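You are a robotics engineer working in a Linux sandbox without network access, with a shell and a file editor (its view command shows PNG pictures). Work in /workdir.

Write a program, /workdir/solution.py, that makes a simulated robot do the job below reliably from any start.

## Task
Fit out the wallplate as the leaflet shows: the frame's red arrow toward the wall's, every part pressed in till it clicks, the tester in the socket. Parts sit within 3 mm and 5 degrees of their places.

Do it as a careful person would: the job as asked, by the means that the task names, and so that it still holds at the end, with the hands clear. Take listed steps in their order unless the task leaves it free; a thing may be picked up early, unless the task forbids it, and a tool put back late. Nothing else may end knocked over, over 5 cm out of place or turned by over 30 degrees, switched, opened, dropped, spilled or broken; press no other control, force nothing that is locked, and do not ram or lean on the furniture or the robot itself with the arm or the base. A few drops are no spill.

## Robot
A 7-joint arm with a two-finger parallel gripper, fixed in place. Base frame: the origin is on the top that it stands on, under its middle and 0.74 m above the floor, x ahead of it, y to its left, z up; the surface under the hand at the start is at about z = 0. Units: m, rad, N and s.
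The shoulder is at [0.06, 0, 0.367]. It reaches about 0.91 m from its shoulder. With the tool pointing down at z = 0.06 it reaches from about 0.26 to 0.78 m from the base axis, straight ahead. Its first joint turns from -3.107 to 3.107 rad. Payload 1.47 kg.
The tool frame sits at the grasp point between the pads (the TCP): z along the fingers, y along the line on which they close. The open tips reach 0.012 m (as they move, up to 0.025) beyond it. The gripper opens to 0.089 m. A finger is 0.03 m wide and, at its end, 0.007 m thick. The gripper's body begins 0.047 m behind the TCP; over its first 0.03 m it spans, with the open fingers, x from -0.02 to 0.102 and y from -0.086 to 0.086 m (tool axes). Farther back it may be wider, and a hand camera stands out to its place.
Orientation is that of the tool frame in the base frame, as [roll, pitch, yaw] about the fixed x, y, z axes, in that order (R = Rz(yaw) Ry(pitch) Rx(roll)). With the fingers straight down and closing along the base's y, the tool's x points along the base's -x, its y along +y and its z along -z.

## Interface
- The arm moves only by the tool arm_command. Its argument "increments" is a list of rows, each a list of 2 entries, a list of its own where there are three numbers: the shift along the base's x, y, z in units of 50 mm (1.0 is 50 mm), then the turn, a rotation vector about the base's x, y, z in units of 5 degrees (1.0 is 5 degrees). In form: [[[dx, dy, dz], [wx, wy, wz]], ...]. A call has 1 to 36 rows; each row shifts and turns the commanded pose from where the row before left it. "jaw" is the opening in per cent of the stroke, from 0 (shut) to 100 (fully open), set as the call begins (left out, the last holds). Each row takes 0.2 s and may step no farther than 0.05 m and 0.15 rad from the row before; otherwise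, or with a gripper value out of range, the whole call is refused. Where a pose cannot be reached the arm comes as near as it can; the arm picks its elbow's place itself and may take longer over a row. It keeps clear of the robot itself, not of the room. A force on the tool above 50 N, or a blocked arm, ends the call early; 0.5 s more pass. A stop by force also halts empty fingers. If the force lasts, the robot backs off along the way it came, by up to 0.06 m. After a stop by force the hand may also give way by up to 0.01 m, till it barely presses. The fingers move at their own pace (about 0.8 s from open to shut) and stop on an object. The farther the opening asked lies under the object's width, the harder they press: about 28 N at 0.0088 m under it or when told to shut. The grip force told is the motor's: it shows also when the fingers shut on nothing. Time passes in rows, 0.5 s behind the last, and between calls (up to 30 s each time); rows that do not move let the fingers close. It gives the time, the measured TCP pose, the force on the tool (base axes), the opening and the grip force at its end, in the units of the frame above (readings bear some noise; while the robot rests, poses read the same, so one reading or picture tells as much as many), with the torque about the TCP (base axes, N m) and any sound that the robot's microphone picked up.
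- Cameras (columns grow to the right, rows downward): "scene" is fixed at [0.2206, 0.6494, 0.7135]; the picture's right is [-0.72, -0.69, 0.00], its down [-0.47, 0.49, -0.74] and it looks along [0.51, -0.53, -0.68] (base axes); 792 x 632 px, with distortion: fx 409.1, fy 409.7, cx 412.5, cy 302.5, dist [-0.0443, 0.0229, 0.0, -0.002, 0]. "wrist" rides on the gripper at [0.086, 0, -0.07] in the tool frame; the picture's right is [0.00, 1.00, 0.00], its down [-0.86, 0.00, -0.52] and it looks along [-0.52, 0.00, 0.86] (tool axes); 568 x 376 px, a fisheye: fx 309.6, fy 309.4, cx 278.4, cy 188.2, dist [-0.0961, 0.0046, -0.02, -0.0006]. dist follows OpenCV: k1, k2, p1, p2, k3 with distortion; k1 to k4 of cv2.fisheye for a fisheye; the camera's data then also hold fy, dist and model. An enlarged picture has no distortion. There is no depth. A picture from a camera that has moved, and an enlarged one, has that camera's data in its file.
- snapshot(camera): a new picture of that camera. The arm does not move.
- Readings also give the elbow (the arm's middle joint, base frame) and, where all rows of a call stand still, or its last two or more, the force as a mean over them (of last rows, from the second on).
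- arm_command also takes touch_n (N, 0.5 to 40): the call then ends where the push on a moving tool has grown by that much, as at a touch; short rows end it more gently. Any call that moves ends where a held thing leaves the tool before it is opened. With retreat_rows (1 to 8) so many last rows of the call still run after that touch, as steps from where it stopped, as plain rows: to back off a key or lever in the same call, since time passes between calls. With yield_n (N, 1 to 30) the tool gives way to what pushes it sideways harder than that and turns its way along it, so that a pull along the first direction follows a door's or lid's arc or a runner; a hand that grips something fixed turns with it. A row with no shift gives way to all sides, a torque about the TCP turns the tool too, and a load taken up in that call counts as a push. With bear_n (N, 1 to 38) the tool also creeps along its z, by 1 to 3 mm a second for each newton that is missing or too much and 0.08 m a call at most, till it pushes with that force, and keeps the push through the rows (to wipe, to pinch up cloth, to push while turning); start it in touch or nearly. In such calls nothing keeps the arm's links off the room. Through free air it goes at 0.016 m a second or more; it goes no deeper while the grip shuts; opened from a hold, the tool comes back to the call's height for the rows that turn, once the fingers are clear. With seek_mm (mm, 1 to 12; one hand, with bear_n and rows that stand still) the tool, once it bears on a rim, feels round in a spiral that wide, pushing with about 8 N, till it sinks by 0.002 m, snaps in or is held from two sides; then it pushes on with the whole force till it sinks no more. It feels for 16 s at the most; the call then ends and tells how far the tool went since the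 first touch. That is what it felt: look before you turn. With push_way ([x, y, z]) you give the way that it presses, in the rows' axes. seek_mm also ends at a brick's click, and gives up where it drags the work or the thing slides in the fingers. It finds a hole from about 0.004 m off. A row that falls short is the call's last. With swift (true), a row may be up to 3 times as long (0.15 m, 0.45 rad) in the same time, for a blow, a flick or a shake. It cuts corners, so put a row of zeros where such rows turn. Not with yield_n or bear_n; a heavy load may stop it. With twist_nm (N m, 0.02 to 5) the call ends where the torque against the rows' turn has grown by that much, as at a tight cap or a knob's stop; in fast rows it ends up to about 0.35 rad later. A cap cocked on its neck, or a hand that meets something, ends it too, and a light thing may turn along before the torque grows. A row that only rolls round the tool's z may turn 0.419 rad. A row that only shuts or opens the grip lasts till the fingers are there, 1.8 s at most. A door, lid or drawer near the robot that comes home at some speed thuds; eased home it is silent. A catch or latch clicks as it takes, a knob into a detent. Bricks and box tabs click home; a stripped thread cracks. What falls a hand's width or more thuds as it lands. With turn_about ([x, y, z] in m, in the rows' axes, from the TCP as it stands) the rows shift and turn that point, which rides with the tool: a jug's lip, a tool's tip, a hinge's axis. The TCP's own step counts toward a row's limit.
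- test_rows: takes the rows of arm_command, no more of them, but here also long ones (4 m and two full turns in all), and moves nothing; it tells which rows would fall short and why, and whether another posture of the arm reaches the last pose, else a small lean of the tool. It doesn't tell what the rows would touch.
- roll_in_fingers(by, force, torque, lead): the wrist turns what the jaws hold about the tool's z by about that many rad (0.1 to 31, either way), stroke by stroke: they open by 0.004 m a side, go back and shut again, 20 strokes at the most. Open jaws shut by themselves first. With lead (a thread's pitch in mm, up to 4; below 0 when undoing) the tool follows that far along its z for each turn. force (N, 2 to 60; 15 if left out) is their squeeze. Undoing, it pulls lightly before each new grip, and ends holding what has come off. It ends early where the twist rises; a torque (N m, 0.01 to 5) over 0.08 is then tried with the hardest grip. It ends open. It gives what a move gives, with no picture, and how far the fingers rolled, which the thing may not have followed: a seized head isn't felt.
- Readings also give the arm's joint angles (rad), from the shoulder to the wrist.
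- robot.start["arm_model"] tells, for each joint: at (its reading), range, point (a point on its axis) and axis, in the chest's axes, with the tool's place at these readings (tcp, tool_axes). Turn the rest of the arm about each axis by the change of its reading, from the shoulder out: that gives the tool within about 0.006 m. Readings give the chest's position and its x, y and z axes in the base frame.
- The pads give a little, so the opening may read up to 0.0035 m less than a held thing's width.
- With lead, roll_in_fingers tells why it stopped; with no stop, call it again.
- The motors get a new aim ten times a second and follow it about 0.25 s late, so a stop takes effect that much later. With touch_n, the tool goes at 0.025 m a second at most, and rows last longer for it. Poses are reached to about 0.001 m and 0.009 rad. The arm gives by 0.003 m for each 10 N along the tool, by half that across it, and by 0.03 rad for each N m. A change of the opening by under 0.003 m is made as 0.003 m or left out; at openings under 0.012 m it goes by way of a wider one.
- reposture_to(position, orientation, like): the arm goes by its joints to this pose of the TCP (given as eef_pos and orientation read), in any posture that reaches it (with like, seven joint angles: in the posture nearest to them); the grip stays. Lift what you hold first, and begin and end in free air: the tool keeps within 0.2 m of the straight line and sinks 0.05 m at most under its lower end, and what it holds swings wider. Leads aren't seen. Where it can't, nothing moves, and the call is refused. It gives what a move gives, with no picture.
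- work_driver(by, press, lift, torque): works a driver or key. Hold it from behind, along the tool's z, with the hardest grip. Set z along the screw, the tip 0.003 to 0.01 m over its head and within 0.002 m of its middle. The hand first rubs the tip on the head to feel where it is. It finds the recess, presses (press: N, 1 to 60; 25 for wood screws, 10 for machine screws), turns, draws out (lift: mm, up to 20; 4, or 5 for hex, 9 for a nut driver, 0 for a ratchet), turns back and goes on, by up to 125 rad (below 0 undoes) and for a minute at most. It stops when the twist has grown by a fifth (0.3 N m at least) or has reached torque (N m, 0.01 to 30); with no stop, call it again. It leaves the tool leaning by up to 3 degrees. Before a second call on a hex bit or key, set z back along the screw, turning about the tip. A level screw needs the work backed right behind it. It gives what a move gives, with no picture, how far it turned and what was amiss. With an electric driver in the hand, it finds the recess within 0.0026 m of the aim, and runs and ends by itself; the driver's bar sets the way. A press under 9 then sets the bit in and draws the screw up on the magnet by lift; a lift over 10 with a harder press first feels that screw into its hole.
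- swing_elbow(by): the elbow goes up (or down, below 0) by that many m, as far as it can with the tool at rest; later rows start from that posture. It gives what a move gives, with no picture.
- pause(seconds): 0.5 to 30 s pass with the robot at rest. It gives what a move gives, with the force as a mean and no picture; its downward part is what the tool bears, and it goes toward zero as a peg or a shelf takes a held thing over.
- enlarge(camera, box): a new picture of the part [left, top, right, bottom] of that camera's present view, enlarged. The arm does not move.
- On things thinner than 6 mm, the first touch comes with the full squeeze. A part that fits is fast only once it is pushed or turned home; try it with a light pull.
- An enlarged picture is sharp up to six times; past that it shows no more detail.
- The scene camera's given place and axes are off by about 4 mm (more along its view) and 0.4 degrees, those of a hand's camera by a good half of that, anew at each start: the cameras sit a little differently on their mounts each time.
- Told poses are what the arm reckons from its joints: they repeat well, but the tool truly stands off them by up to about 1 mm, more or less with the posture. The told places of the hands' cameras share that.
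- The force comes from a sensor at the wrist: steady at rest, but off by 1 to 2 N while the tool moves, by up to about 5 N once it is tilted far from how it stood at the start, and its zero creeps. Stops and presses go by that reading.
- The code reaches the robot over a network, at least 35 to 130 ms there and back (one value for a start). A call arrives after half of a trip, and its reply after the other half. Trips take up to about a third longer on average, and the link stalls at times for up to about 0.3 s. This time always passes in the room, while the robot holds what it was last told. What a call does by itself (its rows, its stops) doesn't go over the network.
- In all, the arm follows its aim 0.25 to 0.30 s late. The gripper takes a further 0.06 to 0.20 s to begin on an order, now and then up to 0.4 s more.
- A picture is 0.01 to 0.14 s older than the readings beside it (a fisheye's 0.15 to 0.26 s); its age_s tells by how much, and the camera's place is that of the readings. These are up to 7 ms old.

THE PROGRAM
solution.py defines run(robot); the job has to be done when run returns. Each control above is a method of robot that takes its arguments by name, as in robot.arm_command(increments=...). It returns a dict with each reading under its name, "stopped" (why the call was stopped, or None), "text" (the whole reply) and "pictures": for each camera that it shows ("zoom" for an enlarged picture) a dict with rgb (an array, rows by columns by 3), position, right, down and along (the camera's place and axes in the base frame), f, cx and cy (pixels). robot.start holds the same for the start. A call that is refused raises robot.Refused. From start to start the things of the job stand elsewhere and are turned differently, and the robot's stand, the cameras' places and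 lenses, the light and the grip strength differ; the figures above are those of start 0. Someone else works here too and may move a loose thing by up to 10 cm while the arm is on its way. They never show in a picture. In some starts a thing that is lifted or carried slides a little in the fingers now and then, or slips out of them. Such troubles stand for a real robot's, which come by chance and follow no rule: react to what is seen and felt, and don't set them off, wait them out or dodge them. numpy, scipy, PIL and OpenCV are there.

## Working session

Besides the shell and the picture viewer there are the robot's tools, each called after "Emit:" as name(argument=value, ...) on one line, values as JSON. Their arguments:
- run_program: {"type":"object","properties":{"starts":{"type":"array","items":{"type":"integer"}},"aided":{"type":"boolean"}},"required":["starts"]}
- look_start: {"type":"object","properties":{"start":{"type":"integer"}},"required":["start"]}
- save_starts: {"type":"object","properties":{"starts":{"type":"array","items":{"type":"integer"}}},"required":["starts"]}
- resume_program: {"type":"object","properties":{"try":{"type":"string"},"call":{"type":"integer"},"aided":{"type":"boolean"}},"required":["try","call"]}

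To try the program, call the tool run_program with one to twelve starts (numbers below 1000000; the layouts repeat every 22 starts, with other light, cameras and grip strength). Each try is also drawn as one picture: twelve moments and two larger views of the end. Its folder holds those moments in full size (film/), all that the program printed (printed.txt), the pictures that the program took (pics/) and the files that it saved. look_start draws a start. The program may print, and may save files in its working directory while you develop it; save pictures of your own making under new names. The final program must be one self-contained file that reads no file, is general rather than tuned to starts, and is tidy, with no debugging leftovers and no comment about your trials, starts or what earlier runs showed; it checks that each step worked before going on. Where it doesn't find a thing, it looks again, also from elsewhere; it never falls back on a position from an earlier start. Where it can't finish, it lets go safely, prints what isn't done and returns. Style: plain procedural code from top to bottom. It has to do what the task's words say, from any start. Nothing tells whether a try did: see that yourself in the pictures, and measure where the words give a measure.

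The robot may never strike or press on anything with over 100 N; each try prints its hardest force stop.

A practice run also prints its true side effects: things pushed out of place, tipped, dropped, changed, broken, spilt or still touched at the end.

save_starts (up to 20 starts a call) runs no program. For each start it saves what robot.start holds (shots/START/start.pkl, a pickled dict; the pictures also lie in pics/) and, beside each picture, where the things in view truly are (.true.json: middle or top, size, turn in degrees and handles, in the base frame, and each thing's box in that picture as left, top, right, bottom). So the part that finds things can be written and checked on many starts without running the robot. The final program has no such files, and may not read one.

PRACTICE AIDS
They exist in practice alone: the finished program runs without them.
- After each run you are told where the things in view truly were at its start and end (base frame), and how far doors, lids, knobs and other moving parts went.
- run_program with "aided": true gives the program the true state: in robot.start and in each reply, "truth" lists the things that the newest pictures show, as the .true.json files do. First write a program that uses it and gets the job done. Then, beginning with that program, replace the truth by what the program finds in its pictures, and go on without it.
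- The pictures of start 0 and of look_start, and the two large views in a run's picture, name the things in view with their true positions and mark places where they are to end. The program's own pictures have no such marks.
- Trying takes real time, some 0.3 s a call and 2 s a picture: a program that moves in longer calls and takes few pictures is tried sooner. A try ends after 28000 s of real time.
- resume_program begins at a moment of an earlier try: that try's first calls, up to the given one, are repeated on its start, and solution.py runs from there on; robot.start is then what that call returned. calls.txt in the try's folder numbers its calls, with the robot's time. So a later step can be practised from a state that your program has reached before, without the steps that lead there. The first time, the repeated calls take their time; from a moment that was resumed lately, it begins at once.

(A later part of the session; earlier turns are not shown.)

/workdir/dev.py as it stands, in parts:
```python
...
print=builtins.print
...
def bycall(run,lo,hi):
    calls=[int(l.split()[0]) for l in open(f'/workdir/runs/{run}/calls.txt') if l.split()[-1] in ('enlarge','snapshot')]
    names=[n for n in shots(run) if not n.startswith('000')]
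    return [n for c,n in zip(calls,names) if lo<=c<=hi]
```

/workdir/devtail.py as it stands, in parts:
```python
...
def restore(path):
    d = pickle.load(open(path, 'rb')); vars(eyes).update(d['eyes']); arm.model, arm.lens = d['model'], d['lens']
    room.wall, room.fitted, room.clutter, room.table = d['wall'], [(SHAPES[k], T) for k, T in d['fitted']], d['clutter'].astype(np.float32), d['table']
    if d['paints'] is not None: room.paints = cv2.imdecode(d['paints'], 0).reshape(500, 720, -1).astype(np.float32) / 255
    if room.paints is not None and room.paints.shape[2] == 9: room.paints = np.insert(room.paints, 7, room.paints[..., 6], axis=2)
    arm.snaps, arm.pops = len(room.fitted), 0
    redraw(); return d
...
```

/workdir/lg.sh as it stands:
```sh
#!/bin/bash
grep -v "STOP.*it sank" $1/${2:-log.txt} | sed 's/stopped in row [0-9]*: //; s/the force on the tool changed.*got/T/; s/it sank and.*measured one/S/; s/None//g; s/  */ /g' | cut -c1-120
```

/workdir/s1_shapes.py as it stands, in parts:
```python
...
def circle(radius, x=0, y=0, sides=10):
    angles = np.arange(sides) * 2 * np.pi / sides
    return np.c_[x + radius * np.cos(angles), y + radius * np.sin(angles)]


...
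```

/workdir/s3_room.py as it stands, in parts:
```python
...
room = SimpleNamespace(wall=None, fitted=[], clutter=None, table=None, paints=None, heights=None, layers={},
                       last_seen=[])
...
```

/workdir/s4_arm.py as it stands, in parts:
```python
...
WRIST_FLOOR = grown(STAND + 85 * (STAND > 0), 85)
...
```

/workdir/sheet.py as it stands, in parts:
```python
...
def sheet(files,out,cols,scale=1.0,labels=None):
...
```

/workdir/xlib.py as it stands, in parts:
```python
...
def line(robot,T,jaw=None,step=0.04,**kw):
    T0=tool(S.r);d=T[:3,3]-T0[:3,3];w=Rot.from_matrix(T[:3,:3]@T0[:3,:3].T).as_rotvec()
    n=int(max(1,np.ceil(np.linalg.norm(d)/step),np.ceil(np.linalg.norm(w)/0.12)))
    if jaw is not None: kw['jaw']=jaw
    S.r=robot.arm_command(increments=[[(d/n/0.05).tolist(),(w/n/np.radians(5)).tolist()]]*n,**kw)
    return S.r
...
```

Emit:
run_program(starts=[112,113,114,115,116,117,118,119,120,121,122,123])

```text
start 112: the program ran to its end; ended at 1597 s after 1050 calls; force stops 0; side effects: none; picture: runs/038_start112/film.png
truly, at the start (base frame, m): grey support frame middle [0.62, 0.236, 0.006], turned -12.0 degrees; white switch module middle [0.288, 0.211, 0.011], turned 81.0 degrees; white switch module middle [0.248, 0.255, 0.011], turned 49.0 degrees; blue dimmer module middle [0.368, -0.045, 0.012], turned 27.0 degrees; yellow bell push module middle [0.518, 0.387, 0.011], turned 101.0 degrees; black aerial module middle [0.529, 0.035, 0.012], turned -105.0 degrees; red socket module middle [0.333, 0.348, 0.011], turned -138.0 degrees; white cover plate middle [0.303, -0.149, 0.006], turned 48.0 degrees; white dimmer knob middle [0.206, 0.109, 0.008], turned 27.0 degrees; orange socket tester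 middle [0.258, -0.016, 0.011], turned -173.0 degrees; leaflet middle [0.644, -0.079, 0.133], turned -132.0 degrees; blue adaptor middle [0.184, -0.254, 0.021], turned -135.0 degrees; pressure gauge middle [0.131, -0.187, 0.023], turned -135.0 degrees; long brown pipe middle [0.131, -0.308, 0.043], turned -135.0 degrees
truly, at the end (base frame, m): white switch module middle [0.406, 0.096, 0.048], turned 45.0 degrees; white switch module middle [0.459, 0.114, 0.048], turned -136.0 degrees; blue dimmer module middle [0.424, 0.078, 0.054], turned 44.0 degrees; yellow bell push module middle [0.442, 0.131, 0.049], turned -135.0 degrees; black aerial module middle [0.425, 0.148, 0.053], turned -136.0 degrees; red socket module middle [0.389, 0.113, 0.048], turned -135.0 degrees; white cover plate middle [0.424, 0.113, 0.058], turned 45.0 degrees; white dimmer knob middle [0.424, 0.078, 0.073], turned 158.0 degrees; orange socket tester middle [0.389, 0.113, 0.069], turned -135.0 degrees; leaflet middle [0.644, -0.079, 0.133], turned -132.0 degrees; pressure gauge middle [0.131, -0.187, 0.023], turned -135.0 degrees
Trouble with the black part: the black part slipped out of the fingers. @ 179
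Trouble with the blue part: the blue part slipped out of the fingers. @ 627
Trouble with the blue part: the blue part slipped out of the fingers. @ 744
The wallplate is fitted out. @ 1049
END call 1050 t 1597 cpu 155 @ 1050

start 113: the program ran to its end; ended at 1311 s after 804 calls; force stops 0; side effects: none; picture: runs/038_start113/film.png
truly, at the start (base frame, m): grey support frame middle [0.651, -0.278, 0.006], turned 15.0 degrees; white switch module middle [0.589, -0.401, 0.011], turned 61.0 degrees; white switch module middle [0.406, -0.41, 0.011], turned -102.0 degrees; blue dimmer module middle [0.336, -0.185, 0.012], turned 109.0 degrees; yellow bell push module middle [0.659, -0.149, 0.011], turned -28.0 degrees; black aerial module middle [0.565, -0.114, 0.012], turned -156.0 degrees; red socket module middle [0.77, -0.389, 0.011], turned -108.0 degrees; white cover plate middle [0.21, -0.369, 0.006], turned -82.0 degrees; white dimmer knob middle [0.2, -0.125, 0.008], turned -107.0 degrees; orange socket tester middle [0.478, -0.289, 0.015], turned -108.0 degrees; pressure gauge middle [0.06, -0.275, 0.023], turned 180.0 degrees; leaflet middle [0.48, -0.564, 0.133], turned 180.0 degrees; blue adaptor middle [0.05, -0.36, 0.021], turned 180.0 degrees; white test cap middle [0.045, -0.185, 0.013], turned 180.0 degrees
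truly, at the end (base frame, m): white switch module middle [0.505, -0.295, 0.048], turned 0.0 degrees; white switch module middle [0.455, -0.27, 0.048], turned 0.0 degrees; blue dimmer module middle [0.455, -0.294, 0.054], turned 0.0 degrees; yellow bell push module middle [0.505, -0.27, 0.049], turned 0.0 degrees; black aerial module middle [0.505, -0.246, 0.053], turned 1.0 degrees; red socket module middle [0.455, -0.246, 0.048], turned -180.0 degrees; white cover plate middle [0.48, -0.27, 0.058], turned 1.0 degrees; white dimmer knob middle [0.455, -0.294, 0.073], turned -106.0 degrees; orange socket tester middle [0.455, -0.246, 0.069], turned -180.0 degrees; leaflet middle [0.48, -0.564, 0.133], turned 180.0 degrees; pressure gauge middle [0.06, -0.275, 0.023], turned 180.0 degrees
The wallplate is fitted out. @ 803
END call 804 t 1311 cpu 113 @ 804

start 114: the program ran to its end; ended at 1346 s after 901 calls; force stops 0; side effects: none; picture: runs/038_start114/film.png
truly, at the start (base frame, m): grey support frame middle [0.69, 0.291, 0.006], turned -127.0 degrees; white switch module middle [0.645, 0.087, 0.011], turned 177.0 degrees; white switch module middle [0.389, -0.072, 0.011], turned 85.0 degrees; blue dimmer module middle [0.456, -0.032, 0.012], turned -84.0 degrees; yellow bell push module middle [0.818, 0.312, 0.011], turned 54.0 degrees; black aerial module middle [0.584, 0.444, 0.012], turned 114.0 degrees; red socket module middle [0.493, 0.362, 0.011], turned -27.0 degrees; white cover plate middle [0.387, 0.314, 0.006], turned -37.0 degrees; white dimmer knob middle [0.416, 0.025, 0.008], turned 22.0 degrees; orange socket tester middle [0.32, 0.137, 0.011], turned 22.0 degrees
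truly, at the end (base frame, m): white switch module middle [0.513, 0.131, 0.048], turned 45.0 degrees; white switch module middle [0.565, 0.149, 0.048], turned 45.0 degrees; blue dimmer module middle [0.53, 0.114, 0.054], turned 45.0 degrees; yellow bell push module middle [0.548, 0.166, 0.049], turned 45.0 degrees; black aerial module middle [0.531, 0.184, 0.053], turned 45.0 degrees; red socket module middle [0.495, 0.148, 0.048], turned -135.0 degrees; white cover plate middle [0.53, 0.149, 0.058], turned -134.0 degrees; white dimmer knob middle [0.53, 0.114, 0.073], turned 74.0 degrees; orange socket tester middle [0.495, 0.148, 0.069], turned -135.0 degrees; leaflet middle [0.751, -0.048, 0.133], turned -135.0 degrees; pressure gauge middle [0.237, -0.152, 0.023], turned -135.0 degrees
Trouble with the white part: the fingers did not close on the white part as they should. @ 611
The wallplate is fitted out. @ 900
END call 901 t 1346 cpu 125 @ 901

start 115: the program ran to its end; ended at 1131 s after 761 calls; force stops 0; side effects: none; picture: runs/038_start115/film.png
truly, at the start (base frame, m): grey support frame middle [0.694, 0.255, 0.006], turned -54.0 degrees; white switch module middle [0.6, 0.37, 0.011], turned 167.0 degrees; white switch module middle [0.419, 0.237, 0.011], turned -13.0 degrees; blue dimmer module middle [0.192, 0.18, 0.012], turned -5.0 degrees; yellow bell push module middle [0.519, 0.255, 0.011], turned 141.0 degrees; black aerial module middle [0.483, 0.432, 0.012], turned -166.0 degrees; red socket module middle [0.557, 0.496, 0.011], turned -83.0 degrees; white cover plate middle [0.387, -0.107, 0.006], turned -41.0 degrees; white dimmer knob middle [0.607, 0.015, 0.008], turned 97.0 degrees; orange socket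 tester middle [0.314, -0.018, 0.011], turned -16.0 degrees
truly, at the end (base frame, m): white switch module middle [0.53, 0.114, 0.048], turned 45.0 degrees; white switch module middle [0.477, 0.096, 0.048], turned 45.0 degrees; blue dimmer module middle [0.494, 0.078, 0.054], turned 45.0 degrees; yellow bell push module middle [0.513, 0.131, 0.049], turned 45.0 degrees; black aerial module middle [0.495, 0.148, 0.053], turned 45.0 degrees; red socket module middle [0.46, 0.113, 0.048], turned -135.0 degrees; white cover plate middle [0.495, 0.113, 0.058], turned 45.0 degrees; white dimmer knob middle [0.494, 0.078, 0.073], turned 93.0 degrees; orange socket tester middle [0.46, 0.113, 0.069], turned -135.0 degrees; leaflet middle [0.668, -0.14, 0.133], turned -135.0 degrees; pressure gauge middle [0.202, -0.187, 0.023], turned -135.0 degrees
The wallplate is fitted out. @ 760
END call 761 t 1131 cpu 92 @ 761

start 116: the program ran to its end; ended at 2877 s after 1909 calls; force stops 0; side effects: wp bell on the floor; picture: runs/038_start116/film.png
truly, at the start (base frame, m): grey support frame middle [0.684, 0.371, 0.006], turned 144.0 degrees; white switch module middle [0.648, 0.056, 0.011], turned -6.0 degrees; white switch module middle [0.231, -0.011, 0.011], turned 122.0 degrees; blue dimmer module middle [0.383, 0.232, 0.012], turned -75.0 degrees; yellow bell push module middle [0.824, 0.273, 0.011], turned -71.0 degrees; black aerial module middle [0.477, 0.361, 0.012], turned -85.0 degrees; red socket module middle [0.583, 0.312, 0.011], turned 178.0 degrees; white cover plate middle [0.453, -0.037, 0.006], turned -117.0 degrees; white dimmer knob middle [0.323, -0.08, 0.008], turned -53.0 degrees; orange socket tester middle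 [0.316, 0.065, 0.011], turned 176.0 degrees; leaflet middle [0.734, -0.061, 0.133], turned -136.0 degrees; pressure gauge middle [0.237, -0.152, 0.023], turned -135.0 degrees; blue adaptor middle [0.29, -0.219, 0.021], turned -135.0 degrees; long brown pipe middle [0.237, -0.272, 0.043], turned -135.0 degrees; white test cap middle [0.163, -0.099, 0.013], turned -135.0 degrees
truly, at the end (base frame, m): grey support frame middle [0.53, 0.149, 0.049], turned -135.0 degrees; white switch module middle [0.648, 0.056, 0.011], turned -6.0 degrees; white switch module middle [0.231, -0.011, 0.011], turned 122.0 degrees; blue dimmer module middle [0.383, 0.232, 0.012], turned -75.0 degrees; black aerial module middle [0.531, 0.184, 0.053], turned 45.0 degrees; red socket module middle [0.583, 0.312, 0.011], turned 178.0 degrees; white cover plate middle [0.453, -0.037, 0.006], turned -117.0 degrees; white dimmer knob middle [0.323, -0.08, 0.008], turned -53.0 degrees; orange socket tester middle [0.316, 0.065, 0.011], turned 176.0 degrees; brown union tail middle [-0.007, -0.255, 0.018], turned -135.0 degrees; black union gasket middle [0.05, -0.198, 0.006], turned -135.0 degrees; orange strainer washer middle [0.134, -0.17, 0.008], turned -135.0 degrees; short brown pipe middle [0.184, -0.219, 0.026], turned -135.0 degrees; white test cap middle [0.163, -0.099, 0.013], turned -135.0 degrees; long brown pipe middle [0.237, -0.272, 0.043], turned -135.0 degrees; pressure gauge middle [0.237, -0.152, 0.023], turned -135.0 degrees
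Trouble with the yellow part: the yellow part slipped out of the fingers. @ 185
Trouble with the yellow part: the yellow part was not found. @ 382
Trouble with the yellow part: the yellow part was not found. @ 676
Trouble with the yellow part: the yellow part was not found. @ 1004
Trouble with the yellow part: the yellow part was not found. @ 1344
Trouble with the yellow part: the yellow part was not found. @ 1714
Trouble with the yellow part: the arm fell short of its aim. @ 1890
Trouble with the yellow part: the arm fell short of its aim. @ 1900
Trouble with the yellow part: the arm was stopped on its way. @ 1904
Trouble with the yellow part: the arm was stopped on its way. @ 1908
Stopped: the yellow part did not click home. Not fitted: yellow, white, red, white, blue, cover, tester, knob @ 1908
END call 1909 t 2877 cpu 568 @ 1909

start 117: the program ran to its end; ended at 1181 s after 744 calls; force stops 0; side effects: none; picture: runs/038_start117/film.png
truly, at the start (base frame, m): grey support frame middle [0.684, 0.297, 0.006], turned -141.0 degrees; white switch module middle [0.534, 0.557, 0.011], turned -163.0 degrees; white switch module middle [0.287, 0.128, 0.011], turned -98.0 degrees; blue dimmer module middle [0.357, 0.233, 0.012], turned -128.0 degrees; yellow bell push module middle [0.663, 0.43, 0.011], turned 133.0 degrees; black aerial module middle [0.547, 0.442, 0.012], turned -129.0 degrees; red socket module middle [0.651, 0.135, 0.011], turned 0.0 degrees; white cover plate middle [0.409, -0.026, 0.006], turned -110.0 degrees; white dimmer knob middle [0.358, -0.158, 0.008], turned 180.0 degrees; orange socket tester middle [0.421, 0.302, 0.011], turned 127.0 degrees
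truly, at the end (base frame, m): white switch module middle [0.477, 0.166, 0.048], turned -135.0 degrees; white switch module middle [0.53, 0.185, 0.048], turned 45.0 degrees; blue dimmer module middle [0.495, 0.149, 0.054], turned 45.0 degrees; yellow bell push module middle [0.512, 0.202, 0.049], turned 45.0 degrees; black aerial module middle [0.495, 0.219, 0.053], turned -135.0 degrees; red socket module middle [0.46, 0.183, 0.048], turned -134.0 degrees; white cover plate middle [0.495, 0.184, 0.058], turned 45.0 degrees; white dimmer knob middle [0.495, 0.149, 0.073], turned -132.0 degrees; orange socket tester middle [0.46, 0.183, 0.069], turned -134.0 degrees; leaflet middle [0.703, -0.024, 0.133], turned -135.0 degrees; pressure gauge middle [0.202, -0.117, 0.023], turned -135.0 degrees
The wallplate is fitted out. @ 743
END call 744 t 1181 cpu 93 @ 744

start 118: the program ran to its end; ended at 1633 s after 1097 calls; force stops 0; side effects: none; picture: runs/038_start118/film.png
truly, at the start (base frame, m): grey support frame middle [0.774, 0.251, 0.006], turned -49.0 degrees; white switch module middle [0.742, 0.373, 0.011], turned 167.0 degrees; white switch module middle [0.508, 0.037, 0.011], turned -29.0 degrees; blue dimmer module middle [0.45, 0.317, 0.012], turned -53.0 degrees; yellow bell push module middle [0.644, 0.289, 0.011], turned -52.0 degrees; black aerial module middle [0.641, 0.386, 0.012], turned -60.0 degrees; red socket module middle [0.406, 0.376, 0.011], turned 108.0 degrees; white cover plate middle [0.402, -0.079, 0.006], turned 146.0 degrees; white dimmer knob middle [0.387, 0.094, 0.008], turned -75.0 degrees; orange socket tester middle [0.38, 0.213, 0.011], turned -59.0 degrees; blue adaptor middle [0.325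, -0.184, 0.021], turned -135.0 degrees; pressure gauge middle [0.272, -0.117, 0.023], turned -135.0 degrees; long brown pipe middle [0.272, -0.237, 0.043], turned -135.0 degrees; leaflet middle [0.791, -0.002, 0.133], turned -136.0 degrees; short brown pipe middle [0.219, -0.184, 0.026], turned -135.0 degrees; white test cap middle [0.198, -0.064, 0.013], turned -135.0 degrees
truly, at the end (base frame, m): white switch module middle [0.601, 0.185, 0.048], turned 46.0 degrees; white switch module middle [0.548, 0.166, 0.048], turned 45.0 degrees; blue dimmer module middle [0.565, 0.149, 0.054], turned 45.0 degrees; yellow bell push module middle [0.583, 0.202, 0.049], turned 45.0 degrees; black aerial module middle [0.566, 0.219, 0.053], turned 45.0 degrees; red socket module middle [0.531, 0.183, 0.048], turned -134.0 degrees; white cover plate middle [0.566, 0.184, 0.058], turned -135.0 degrees; white dimmer knob middle [0.565, 0.149, 0.073], turned -128.0 degrees; orange socket tester middle [0.531, 0.183, 0.069], turned -134.0 degrees; leaflet middle [0.791, -0.002, 0.133], turned -136.0 degrees; pressure gauge middle [0.272, -0.117, 0.023], turned -135.0 degrees
Trouble with the frame part: the frame part slipped out of the fingers. @ 115
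Trouble with the red part: the red part slipped out of the fingers. @ 554
Trouble with the white part: the white part slipped out of the fingers. @ 759
The wallplate is fitted out. @ 1096
END call 1097 t 1633 cpu 159 @ 1097

start 119: the program ran to its end; ended at 1172 s after 777 calls; force stops 0; side effects: none; picture: runs/038_start119/film.png
truly, at the start (base frame, m): grey support frame middle [0.359, 0.228, 0.006], turned -18.0 degrees; white switch module middle [0.547, 0.426, 0.011], turned 83.0 degrees; white switch module middle [0.571, 0.031, 0.011], turned 147.0 degrees; blue dimmer module middle [0.274, 0.106, 0.012], turned 89.0 degrees; yellow bell push module middle [0.621, 0.244, 0.011], turned 129.0 degrees; black aerial module middle [0.698, 0.207, 0.012], turned -168.0 degrees; red socket module middle [0.668, 0.082, 0.011], turned 11.0 degrees; white cover plate middle [0.374, -0.156, 0.006], turned -48.0 degrees; white dimmer knob middle [0.565, -0.048, 0.008], turned 51.0 degrees; orange socket tester middle [0.399, -0.009, 0.011], turned -122.0 degrees; leaflet middle [0.703, -0.094, 0.133], turned -135.0 degrees
truly, at the end (base frame, m): grey support frame middle [0.495, 0.113, 0.049], turned -135.0 degrees; white switch module middle [0.477, 0.096, 0.048], turned 45.0 degrees; white switch module middle [0.53, 0.114, 0.048], turned 45.0 degrees; blue dimmer module middle [0.494, 0.078, 0.054], turned 45.0 degrees; yellow bell push module middle [0.513, 0.131, 0.049], turned 44.0 degrees; black aerial module middle [0.495, 0.148, 0.053], turned 45.0 degrees; red socket module middle [0.46, 0.113, 0.048], turned -135.0 degrees; white cover plate middle [0.495, 0.113, 0.058], turned 45.0 degrees; white dimmer knob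 middle [0.494, 0.078, 0.073], turned 62.0 degrees; orange socket tester middle [0.46, 0.113, 0.069], turned -135.0 degrees; leaflet middle [0.703, -0.094, 0.133], turned -135.0 degrees; pressure gauge middle [0.202, -0.187, 0.023], turned -135.0 degrees
The wallplate is fitted out. @ 776
END call 777 t 1172 cpu 90 @ 777

start 120: the program ran to its end; ended at 1089 s after 738 calls; force stops 0; side effects: none; picture: runs/038_start120/film.png
truly, at the start (base frame, m): grey support frame middle [0.592, -0.333, 0.006], turned -158.0 degrees; white switch module middle [0.643, -0.067, 0.011], turned -161.0 degrees; white switch module middle [0.197, -0.146, 0.011], turned -140.0 degrees; blue dimmer module middle [0.347, -0.391, 0.012], turned 99.0 degrees; yellow bell push module middle [0.707, -0.399, 0.011], turned 20.0 degrees; black aerial module middle [0.467, -0.16, 0.012], turned 22.0 degrees; red socket module middle [0.314, -0.116, 0.011], turned 54.0 degrees; white cover plate middle [0.114, -0.379, 0.006], turned 86.0 degrees; white dimmer knob middle [0.236, -0.279, 0.008], turned 83.0 degrees; orange socket tester middle [0.413, -0.062, 0.011], turned -4.0 degrees; leaflet middle [0.409, -0.546, 0.133], turned 178.0 degrees; pressure gauge middle [-0.04, -0.275, 0.023], turned -180.0 degrees; blue adaptor middle [-0.05, -0.36, 0.021], turned -180.0 degrees; white test cap middle [-0.055, -0.185, 0.013], turned -180.0 degrees; long brown pipe middle [-0.125, -0.36, 0.043], turned -180.0 degrees
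truly, at the end (base frame, m): grey support frame middle [0.38, -0.27, 0.049], turned 180.0 degrees; white switch module middle [0.355, -0.27, 0.048], turned 180.0 degrees; white switch module middle [0.405, -0.294, 0.048], turned 0.0 degrees; blue dimmer module middle [0.355, -0.294, 0.054], turned 1.0 degrees; yellow bell push module middle [0.405, -0.27, 0.049], turned 0.0 degrees; black aerial module middle [0.405, -0.246, 0.053], turned 0.0 degrees; red socket module middle [0.355, -0.246, 0.048], turned -180.0 degrees; white cover plate middle [0.38, -0.27, 0.058], turned 180.0 degrees; white dimmer knob middle [0.355, -0.294, 0.073], turned 120.0 degrees; orange socket tester middle [0.355, -0.246, 0.069], turned 180.0 degrees; leaflet middle [0.409, -0.546, 0.133], turned 178.0 degrees; pressure gauge middle [-0.04, -0.275, 0.023], turned -180.0 degrees
The wallplate is fitted out. @ 737
END call 738 t 1089 cpu 91 @ 738

start 121: the program ran to its end; ended at 2100 s after 1323 calls; force stops 0; side effects: none; picture: runs/038_start121/film.png
truly, at the start (base frame, m): grey support frame middle [0.553, 0.316, 0.006], turned 39.0 degrees; white switch module middle [0.717, 0.284, 0.011], turned 156.0 degrees; white switch module middle [0.267, 0.155, 0.011], turned -30.0 degrees; blue dimmer module middle [0.335, 0.05, 0.012], turned -93.0 degrees; yellow bell push module middle [0.686, 0.186, 0.011], turned -29.0 degrees; black aerial module middle [0.592, 0.048, 0.012], turned 33.0 degrees; red socket module middle [0.754, 0.217, 0.011], turned -178.0 degrees; white cover plate middle [0.41, -0.137, 0.006], turned -34.0 degrees; white dimmer knob middle [0.372, -0.02, 0.008], turned 42.0 degrees; orange socket tester middle [0.47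, 0.103, 0.015], turned -144.0 degrees; leaflet middle [0.707, -0.104, 0.133], turned -135.0 degrees
truly, at the end (base frame, m): white switch module middle [0.477, 0.096, 0.048], turned 45.0 degrees; white switch module middle [0.53, 0.114, 0.048], turned 45.0 degrees; blue dimmer module middle [0.495, 0.078, 0.054], turned 45.0 degrees; yellow bell push module middle [0.513, 0.131, 0.049], turned 44.0 degrees; black aerial module middle [0.495, 0.148, 0.053], turned 45.0 degrees; red socket module middle [0.46, 0.113, 0.048], turned -135.0 degrees; white cover plate middle [0.495, 0.113, 0.058], turned 45.0 degrees; white dimmer knob middle [0.495, 0.078, 0.073], turned 53.0 degrees; orange socket tester middle [0.46, 0.113, 0.069], turned -135.0 degrees; leaflet middle [0.707, -0.104, 0.133], turned -135.0 degrees; pressure gauge middle [0.202, -0.187, 0.023], turned -135.0 degrees
Trouble with the white part: the white part slipped out of the fingers. @ 422
Trouble with the white part: the white part slipped out of the fingers. @ 529
Trouble with the white part: the white part slipped out of the fingers. @ 612
Trouble with the red part: the red part slipped out of the fingers. @ 753
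Trouble with the white part: the fingers did not close on the white part as they should. @ 912
Trouble with the white part: the white part slipped out of the fingers. @ 978
The wallplate is fitted out. @ 1322
END call 1323 t 2100 cpu 272 @ 1323

start 122: the program ran to its end; ended at 3386 s after 2274 calls; force stops 0; side effects: none; picture: runs/038_start122/film.png
truly, at the start (base frame, m): grey support frame middle [0.573, -0.289, 0.006], turned -151.0 degrees; white switch module middle [0.469, -0.107, 0.011], turned -14.0 degrees; white switch module middle [0.283, -0.081, 0.011], turned -111.0 degrees; blue dimmer module middle [0.389, -0.162, 0.012], turned -38.0 degrees; yellow bell push module middle [0.686, -0.444, 0.011], turned 116.0 degrees; black aerial module middle [0.558, -0.038, 0.012], turned 77.0 degrees; red socket module middle [0.372, -0.398, 0.011], turned 147.0 degrees; white cover plate middle [0.17, -0.338, 0.006], turned 173.0 degrees; white dimmer knob middle [0.326, -0.14, 0.008], turned 144.0 degrees; orange socket tester middle [0.037, -0.184, 0.011], turned 1.0 degrees; leaflet middle [0.418, -0.55, 0.133], turned -178.0 degrees; blue adaptor middle [-0.05, -0.36, 0.021], turned -180.0 degrees; pressure gauge middle [-0.04, -0.275, 0.023], turned -180.0 degrees; long brown pipe middle [-0.125, -0.36, 0.043], turned -180.0 degrees
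truly, at the end (base frame, m): grey support frame middle [0.38, -0.27, 0.049], turned 180.0 degrees; white switch module middle [0.405, -0.294, 0.048], turned 0.0 degrees; white switch module middle [0.535, -0.051, 0.011], turned -105.0 degrees; blue dimmer module middle [0.389, -0.162, 0.012], turned -38.0 degrees; yellow bell push module middle [0.405, -0.27, 0.049], turned 0.0 degrees; black aerial module middle [0.405, -0.246, 0.053], turned 0.0 degrees; red socket module middle [0.19, -0.352, 0.011], turned 82.0 degrees; white cover plate middle [0.169, -0.338, 0.006], turned 173.0 degrees; white dimmer knob middle [0.326, -0.14, 0.008], turned 144.0 degrees; orange socket tester middle [0.037, -0.184, 0.011], turned 1.0 degrees; pressure gauge middle [-0.04, -0.275, 0.023], turned -180.0 degrees; blue adaptor middle [-0.05, -0.36, 0.021], turned -180.0 degrees; leaflet middle [0.418, -0.55, 0.133], turned -178.0 degrees; long brown pipe middle [-0.125, -0.36, 0.043], turned -180.0 degrees; white test cap middle [-0.055, -0.185, 0.013], turned -180.0 degrees; short brown pipe middle [-0.125, -0.285, 0.026], turned -180.0 degrees
Trouble with the yellow part: the yellow part slipped out of the fingers. @ 186
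Trouble with the white part: the white part is not where it was left. @ 352
Trouble with the white part: the white part slipped out of the fingers. @ 422
Trouble with the red part: the red part slipped out of the fingers. @ 670
Trouble with the red part: the red part was not found. @ 868
Trouble with the red part: the red part was not found. @ 1158
Trouble with the red part: the red part was not found. @ 1495
Trouble with the red part: the red part was not found. @ 1851
Trouble with the red part: there is no way to take the red part. @ 2131
Trouble with the red part: there is no way to take the red part. @ 2165
Trouble with the red part: there is no way to take the red part. @ 2199
Trouble with the red part: there is no way to take the red part. @ 2235
Trouble with the red part: there is no way to take the red part. @ 2273
Stopped: the red part did not click home. Not fitted: red, white, blue, cover, tester, knob @ 2273
END call 2274 t 3386 cpu 576 @ 2274

start 123: the program ran to its end; ended at 1266 s after 841 calls; force stops 0; side effects: none; picture: runs/038_start123/film.png
truly, at the start (base frame, m): grey support frame middle [0.667, 0.198, 0.006], turned -43.0 degrees; white switch module middle [0.69, 0.332, 0.011], turned -125.0 degrees; white switch module middle [0.399, -0.051, 0.011], turned 75.0 degrees; blue dimmer module middle [0.432, 0.315, 0.012], turned 136.0 degrees; yellow bell push module middle [0.47, 0.263, 0.011], turned 45.0 degrees; black aerial module middle [0.562, 0.454, 0.012], turned -40.0 degrees; red socket module middle [0.603, 0.278, 0.011], turned -155.0 degrees; white cover plate middle [0.328, -0.154, 0.006], turned -42.0 degrees; white dimmer knob middle [0.345, -0.018, 0.008], turned -4.0 degrees; orange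 socket tester middle [0.317, 0.058, 0.011], turned 23.0 degrees; leaflet middle [0.633, -0.15, 0.133], turned -138.0 degrees
truly, at the end (base frame, m): white switch module middle [0.53, 0.114, 0.048], turned -135.0 degrees; white switch module middle [0.477, 0.096, 0.048], turned 45.0 degrees; blue dimmer module middle [0.495, 0.078, 0.054], turned 45.0 degrees; yellow bell push module middle [0.513, 0.131, 0.049], turned 45.0 degrees; black aerial module middle [0.495, 0.148, 0.053], turned -135.0 degrees; red socket module middle [0.46, 0.113, 0.048], turned -134.0 degrees; white cover plate middle [0.495, 0.113, 0.058], turned 45.0 degrees; white dimmer knob middle [0.495, 0.078, 0.073], turned 0.0 degrees; orange socket tester middle [0.46, 0.113, 0.069], turned -134.0 degrees; leaflet middle [0.633, -0.15, 0.133], turned -138.0 degrees; pressure gauge middle [0.202, -0.187, 0.023], turned -135.0 degrees
Trouble with the frame part: the fingers did not close on the frame part as they should. @ 97
The wallplate is fitted out. @ 840
END call 841 t 1266 cpu 106 @ 841
```

```bash
cd /workdir
./lg.sh runs/038_start116 | sed -n '/STEP 2/,$p' | head -14; sed -n '160,186p' runs/038_start116/calls.txt | awk '{printf "%s:%s:%s  ", $1,$2,substr($4,1,5)} END {print ""}'; ./lg.sh runs/038_start116 | tail -24 | cut -c1-170; echo; ./lg.sh runs/038_start122 | sed -n '/STEP 4/,$p' | grep -v "identify.* 0\.[01]" | head -70
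```

```text
STEP 2 yellow call 165 t 234 cpu 20
 identify yellow yellow 0.83 [818.3 271.5 11.8] [ 73. -53. -57.] 1
 cost 4.2
 move False 4.2 lean 55 30 gap 62.9 [465. 345. 22.]
 last 0.99 [ 0.2 -0.4 -0. ]
 picked 46.9 of 46.9 [-0.3 -0.1 0.2] bias [-0.9 0.4 2. ] [ 0. 1.4 -0.2] 0.97
 STOP 185 reposture_to the held thing left the tool; the commanded pose is now the measured one
 HEARD 185 reposture_to thud
Trouble with the yellow part: the yellow part slipped out of the fingers.
 HEARD 186 arm_command thud
 survey 8
 identify yellow yellow 0.0 [816.5 276.6 23.2] [-69. 60. 79.] 1
 strange [0.366]
 identify yellow black 0.29 [652. 59.6 -1.5] [173. -6. 20.] 4
160:224.0:arm_c  161:226.7:arm_c  162:228.9:arm_c  163:230.7:arm_c  164:232.5:arm_c  165:233.7:arm_c  166:241.2:repos  167:242.6:repos  168:243.7:pause  169:243.8:enlar  170:247.5:arm_c  171:249.1:repos  172:250.7:repos  173:251.8:repos  174:252.8:pause  175:252.9:enlar  176:256.6:arm_c  177:258.8:arm_c  178:259.9:pause  179:260.0:enlar  180:261.5:arm_c  181:263.4:repos  182:264.6:repos  183:265.6:repos  184:266.8:repos  185:267.5:repos  186:269.8:arm_c  
 REFUSED 1893 reposture_to it found no way ther [-1.14 -0.31 -1.17 2.94 0.09 0.6 -3.06] [-1.54 -0.76 -0.73 2.84 -0.1 1.1
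 SHORT 1894 arm_command row 1 (row 1: the arm would meet the robot's body; short by 0.004 m and 0.017 rad) [-1.14 -0.31 
 strayed [ 0.4 0.4 -0.4 0.1 0.2 -0.5 -0.3]
 REFUSED 1895 reposture_to it found no way ther [-1.14 -0.31 -1.17 2.94 0.09 0.6 -3.06] [-1.54 -0.76 -0.73 2.84 -0.1 1.1
 SHORT 1896 arm_command row 1 (row 1: the arm would meet the robot's body; short by 0.004 m and 0.017 rad) [-1.14 -0.31 
 strayed [ 0.4 0.4 -0.4 0.1 0.2 -0.5 -0.3]
 REFUSED 1897 reposture_to it found no way ther [-1.14 -0.31 -1.17 2.94 0.09 0.6 -3.06] [-1.54 -0.76 -0.73 2.84 -0.1 1.1
 SHORT 1898 arm_command row 1 (row 1: the arm would meet the robot's body; short by 0.004 m and 0.017 rad) [-1.14 -0.31 
 strayed [ 0.4 0.4 -0.4 0.1 0.2 -0.5 -0.3]
 REFUSED 1899 reposture_to it found no way ther [-1.14 -0.31 -1.17 2.94 0.09 0.6 -3.06] [-1.54 -0.76 -0.73 2.84 -0.1 1.1
 SHORT 1900 arm_command row 1 (row 1: the arm would meet the robot's body; short by 0.004 m and 0.017 rad) [-1.14 -0.31 
 strayed [ 0.4 0.4 -0.4 0.1 0.2 -0.5 -0.3]
Trouble with the yellow part: the arm fell short of its aim.
 SHORT 1901 arm_command row 1 (row 1: the arm would meet the robot's body; short by 0.015 m and 0.0 rad) [-1.14 -0.31 -1
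 REFUSED 1903 reposture_to it found no way ther [-1.14 -0.31 -1.17 2.94 0.09 0.6 -3.06] [-1.44 -0.53 -0.89 2.92 -0.07 0.
 STOP 1904 arm_command the arm was blocked (arm near the robot's body); the commanded pose is now the measured one
Trouble with the yellow part: the arm was stopped on its way.
 SHORT 1905 arm_command row 1 (row 1: the arm would meet the robot's body; short by 0.015 m and 0.0 rad) [-1.15 -0.32 -1
 REFUSED 1907 reposture_to it found no way ther [-1.15 -0.32 -1.16 2.94 0.08 0.6 -3.05] [-1.44 -0.54 -0.89 2.92 -0.08 0.
 STOP 1908 arm_command the arm was blocked (arm near the robot's body); the commanded pose is now the measured one
Trouble with the yellow part: the arm was stopped on its way.
Stopped: the yellow part did not click home. Not fitted: yellow, white, red, white, blue, cover, tester, knob
 SHORT 1909 arm_command row 1 (row 1: the arm would meet the robot's body; short by 0.015 m and 0.0 rad) [-1.2 -0.33 -1.
END call 1909 t 2877 cpu 568

STEP 4 red call 585 t 902 cpu 137
 identify red red 0.9 [ 375.5 -393.1 11.9] [ 31. 104. 112.] 1
 cost 2.7
 move False 2.7 lean 0 0 gap 56.9 [ 37. -460. 12.]
 last 0.96 [ 0.5 0.5 -0. ]
 picked 46.8 of 46.9 [-0.4 -0.4 0.2] bias [-0.2 -0.1 0.1] [-0. 0.2 0.1] 0.96
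 hold 0.97 [0.1 0.3 0.1] [-0.1 -0.1 -0.1]
 set [ 0.3 0.7 -0.2]
 identify red red 0.95 [ 36.8 -459.7 11.9] [66. 66. 71.] 1
 cost 4.5
 move False 4.5 lean 30 56 gap 62.9 [ -10. -518. 22.]
 last 1.0 [ 0.5 0.5 -0. ]
 picked 46.8 of 46.9 [-0.3 -0.3 0.4] bias [-0.1 0.1 0.9] [-0. -0.4 0.1] 0.96
 hold 0.95 [ 0.4 -0.3 -0.2] [-0. 0.7 -0. ]
 set [-0.1 0. 1.7]
 identify red red 0.81 [ -10.3 -518.1 22. ] [ -0. -0. 150.] 1
 margin 94
 cost 1.1
 move True 1.1 lean 0 0 gap 58 [ 355. -246. 55.]
 last 1.0 [-0. 0. -0.]
 picked 42.0 of 42 [ 0.3 -0.1 0. ] bias [-0. 0.1 -0. ] [ 0.1 -0.4 0.1] 1.0
 STOP 670 reposture_to the held thing left the tool; the commanded pose is now the measured one
Trouble with the red part: the red part slipped out of the fingers.
 survey 8
 strange [0.093]
 identify red black 0.2 [ 396.9 -155.6 8.5] [ -59. -170. -0.] 1
 strange []
 strange [0.26]
 identify red white 0.31 [534.6 -51.3 0.2] [-134. -102. 12.] 4
 strange []
 strange []
Trouble with the red part: the red part was not found.
 REFUSED 872 reposture_to it found no way ther [-1.09 -0.44 -0.14 2.62 0.21 1.08 -0.79] [-1.49 -0.67 -0. 2.56 0. 1.26 -0
 survey 8
 strange [0.198]
 identify red white 0.44 [527.9 -49.9 11.9] [ 58. -77. -83.] 2
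 identify red blue 0.42 [ 388. -164.5 11.9] [ 82. -29. -31.] 2
 strange []
 strange [0.094]
 strange []
 strange [0.55]
 identify red blue 0.41 [ 391.8 -159.4 -0.1] [ -56. -163. 25.] 4
Trouble with the red part: the red part was not found.
 survey 8
 strange [0.109]
 identify red blue 0.36 [ 395.4 -156.6 -10.9] [167. -58. 2.] 4
 identify red white 0.26 [536.3 -51.8 8.5] [-144. -107. 0.] 1
 REFUSED 1280 reposture_to it found no way ther [-2.8 -0.76 0.82 2.96 0.71 0.89 2.63] [-2.9 -0.51 1.02 2.99 0.83 0.61 2.
 identify red blue 0.57 [ 388.4 -164.2 11.9] [ 82. -28. -31.] 1
 identify red blue 0.5 [ 388.4 -164.2 11.9] [ 82. -28. -31.] 2
 strange []
 strange [0.519]
 identify red white 0.29 [533.9 -49.8 0.4] [-131. -98. 10.] 4
 strange []
 strange []
Trouble with the red part: the red part was not found.
 REFUSED 1499 reposture_to it found no way ther [-1.44 -0.62 -0.06 2.75 -0.24 1.16 0.48] [-1.49 -0.67 -0. 2.56 0. 1.26 -
 survey 8
 strange [0.061]
 identify red blue 0.61 [ 387.9 -164. 11.9] [ 82. -28. -31.] 1
 identify red blue 0.51 [ 388.1 -163.9 11.9] [ 82. -28. -31.] 2
 strange []
 strange [0.279]
 strange []
 strange [0.409]
 identify red blue 0.32 [ 397.1 -154.5 -0. ] [-166. 59. -6.] 4
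Trouble with the red part: the red part was not found.
 REFUSED 1856 reposture_to it found no way ther [-1.09 -0.35 -0.33 2.57 -0.66 0.53 0.44] [-1.49 -0.67 -0. 2.56 0. 1.26 -
 survey 8
 strange [0.101]
```

```bash
cd /workdir && ./lg.sh runs/038_start122 | tail -32 | grep -v REFUSED; python3 - <<'EOF'
from dev import *
for run,lo,hi in (('038_start122',655,720),('038_start122',2100,2135),('038_start116',165,200)):
    print(run,bycall(run,lo,hi))
EOF
cat sheet.py; ls runs/038_start122/film runs/038_start116/film
```

```text
 identify red white 0.0 [ 209.1 -347.3 23.2] [ 0. 82. -0.] 1
 identify red white 0.0 [ 204.5 -356.6 23.2] [ 30. 78. -34.] 2
 identify red white 0.0 [ -52.8 -287. 23.2] [ 99. 31. -113.] 1
 identify red white 0.0 [ -34.5 -271. 23.2] [-5. 82. 5.] 2
 identify red white 0.0 [ 181.6 -375.8 11.9] [ 66. -65. -71.] 1
 identify red white 0.0 [ 197.7 -365.5 8.5] [ 73. 165. 0.] 2
 identify red white 0.0 [ 230.1 -492.2 8.5] [116. 138. -0.] 1
 identify red white 0.0 [ 231.2 -493. 8.5] [116. 138. 0.] 2
 identify red red 0.89 [ 183.5 -350.8 11.9] [ 62. -72. -78.] 1
 cost 
Trouble with the red part: there is no way to take the red part.
 survey 8
 identify red red 0.88 [ 183.3 -351.5 11.9] [ 62. -72. -78.] 1
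 cost 
Trouble with the red part: there is no way to take the red part.
 survey 8
 identify red red 0.89 [ 183.6 -351.5 11.9] [ 62. -72. -78.] 1
 cost 
Trouble with the red part: there is no way to take the red part.
 survey 8
 identify red red 0.9 [ 183.3 -351.2 11.9] [ 62. -72. -78.] 1
 cost 
Trouble with the red part: there is no way to take the red part.
 survey 8
 identify red red 0.89 [ 183.7 -351.1 11.9] [ 62. -72. -78.] 1
 cost 
Trouble with the red part: there is no way to take the red part.
Stopped: the red part did not click home. Not fitted: red, white, blue, cover, tester, knob
END call 2274 t 3386 cpu 576
038_start122 ['711_zoom', '715_zoom', '728_wrist', '732_wrist', '736_wrist', '740_wrist', '743_wrist', '746_wrist', '749_wrist', '752_wrist', '756_zoom', '761_zoom', '767_zoom', '775_zoom']
038_start122 ['2186_zoom', '2193_zoom', '2200_zoom', '2205_zoom', '2212_wrist', '2215_wrist']
038_start116 ['200_zoom', '206_zoom', '211_zoom', '224_wrist', '227_wrist', '230_wrist']
import cv2,sys,numpy as np
def sheet(files,out,cols,scale=1.0,labels=None):
    ims=[cv2.imread(f) if isinstance(f,str) else f for f in files]
    ims=[cv2.resize(i,None,fx=scale,fy=scale,interpolation=cv2.INTER_AREA if scale<1 else cv2.INTER_CUBIC) for i in ims]
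    h=max(i.shape[0] for i in ims);w=max(i.shape[1] for i in ims)
    rows=(len(ims)+cols-1)//cols
    S=np.zeros((rows*h,cols*w,3),np.uint8)
    for k,i in enumerate(ims):
        r,c=divmod(k,cols);S[r*h:r*h+i.shape[0],c*w:c*w+i.shape[1]]=i
        if labels: cv2.putText(S,str(labels[k]),(c*w+4,r*h+18),0,0.6,(0,255,255),2)
    cv2.imwrite(out,S)
runs/038_start116/film:
00_0s.png
01_69s.png
02_125s.png
03_257s.png
04_422s.png
05_735s.png
06_904s.png
07_1243s.png
08_1531s.png
09_2124s.png
10_2480s.png
11_2877s.png

runs/038_start122/film:
00_0s.png
01_79s.png
02_151s.png
03_311s.png
04_483s.png
05_883s.png
06_1087s.png
07_1486s.png
08_1828s.png
09_2493s.png
10_2909s.png
11_3386s.png
```

```bash
cd /workdir && python3 - <<'EOF'
from dev import *
R='runs/038_start122/pics/';S='runs/038_start116/pics/'
ims=[cv2.resize(cv2.imread(R+'2205_zoom.png'),(376,376)),cv2.imread(R+'728_wrist.png'),cv2.imread(R+'732_wrist.png'),cv2.resize(cv2.imread('runs/038_start116/film/03_257s.png'),(568,376)),cv2.imread(S+'224_wrist.png'),cv2.resize(cv2.imread(S+'211_zoom.png'),(376,376))]
sheet(ims,'tmp/a.png',3)
EOF
```

```text
(no output)
```

View /workdir/tmp/a.png

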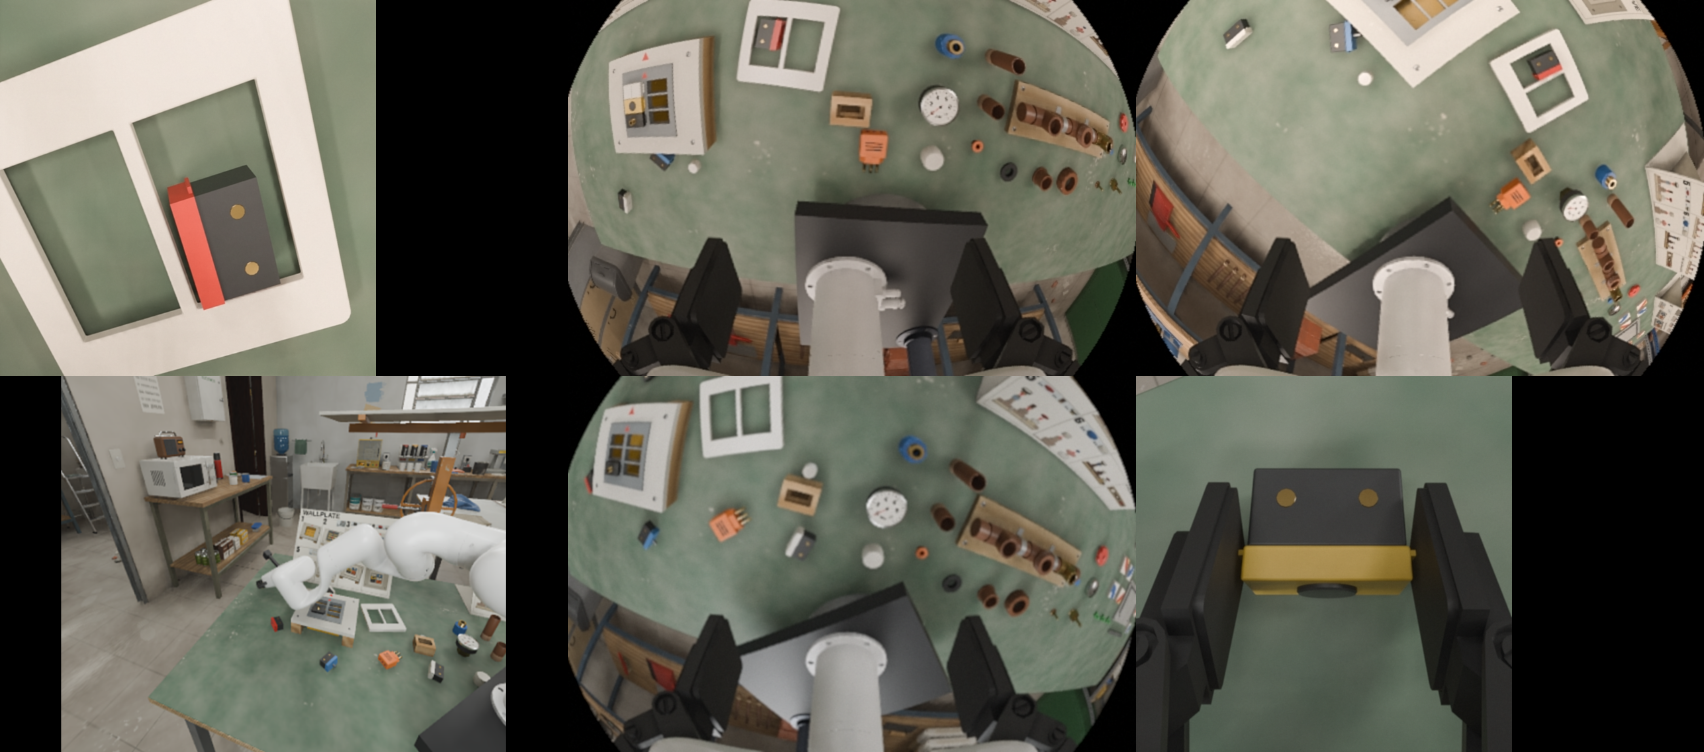

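```bash
cd /workdir
cat > t32.py <<'EOF'
from dev import *
def mapimg():
    h=room.heights; im=np.zeros(h.shape+(3,),np.uint8); im[room.table]=(60,90,60)
    m=h>0; im[m]=cv2.applyColorMap(np.uint8(np.clip(h*2.5,0,255)),cv2.COLORMAP_JET)[m]
    for r in (280,800): cv2.circle(im,(360,144),int(r/2.5),(200,200,200),1)
    return im
def px(p): return (int((p[1]+900)/2.5),int((p[0]+300)/2.5))
if __name__=='__main__':
    ims=[]
    for f,pts in (('038_start116/state2',[(818,271),(465,345)]),('038_start122/state4',[(-10,-518),(355,-246)]),('038_start113/state2',[]),('038_start118/state2',[])):
        restore(f'runs/{f}.pkl'); im=mapimg()
        if pts: cv2.line(im,px(pts[0]),px(pts[1]),(255,255,255),1)
        ims.append(im)
    sheet(ims,'tmp/a.png',2)
EOF
python3 t32.py; grep -h "body" runs/03[68]*/log.txt runs/02[567]*/log.txt | grep SHORT | sed 's/.*body; //' | sort | uniq -c | sort -rn | head -20
```

```text
      7 short by 0.004 m and 0.017 rad) [-1.14 -0.31 -1.17  2.94  0.09  0.6  -3.06]
      2 short by 0.015 m and 0.0 rad) [-1.14 -0.31 -1.17  2.94  0.09  0.6  -3.06]
      1 short by 0.015 m and 0.0 rad) [-1.2  -0.33 -1.1   2.94  0.09  0.62 -3.05]
      1 short by 0.015 m and 0.0 rad) [-1.15 -0.32 -1.16  2.94  0.08  0.6  -3.05]
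      1 short by 0.005 m and 0.017 rad) [-1.14 -0.31 -1.17  2.94  0.09  0.6  -3.06]
```

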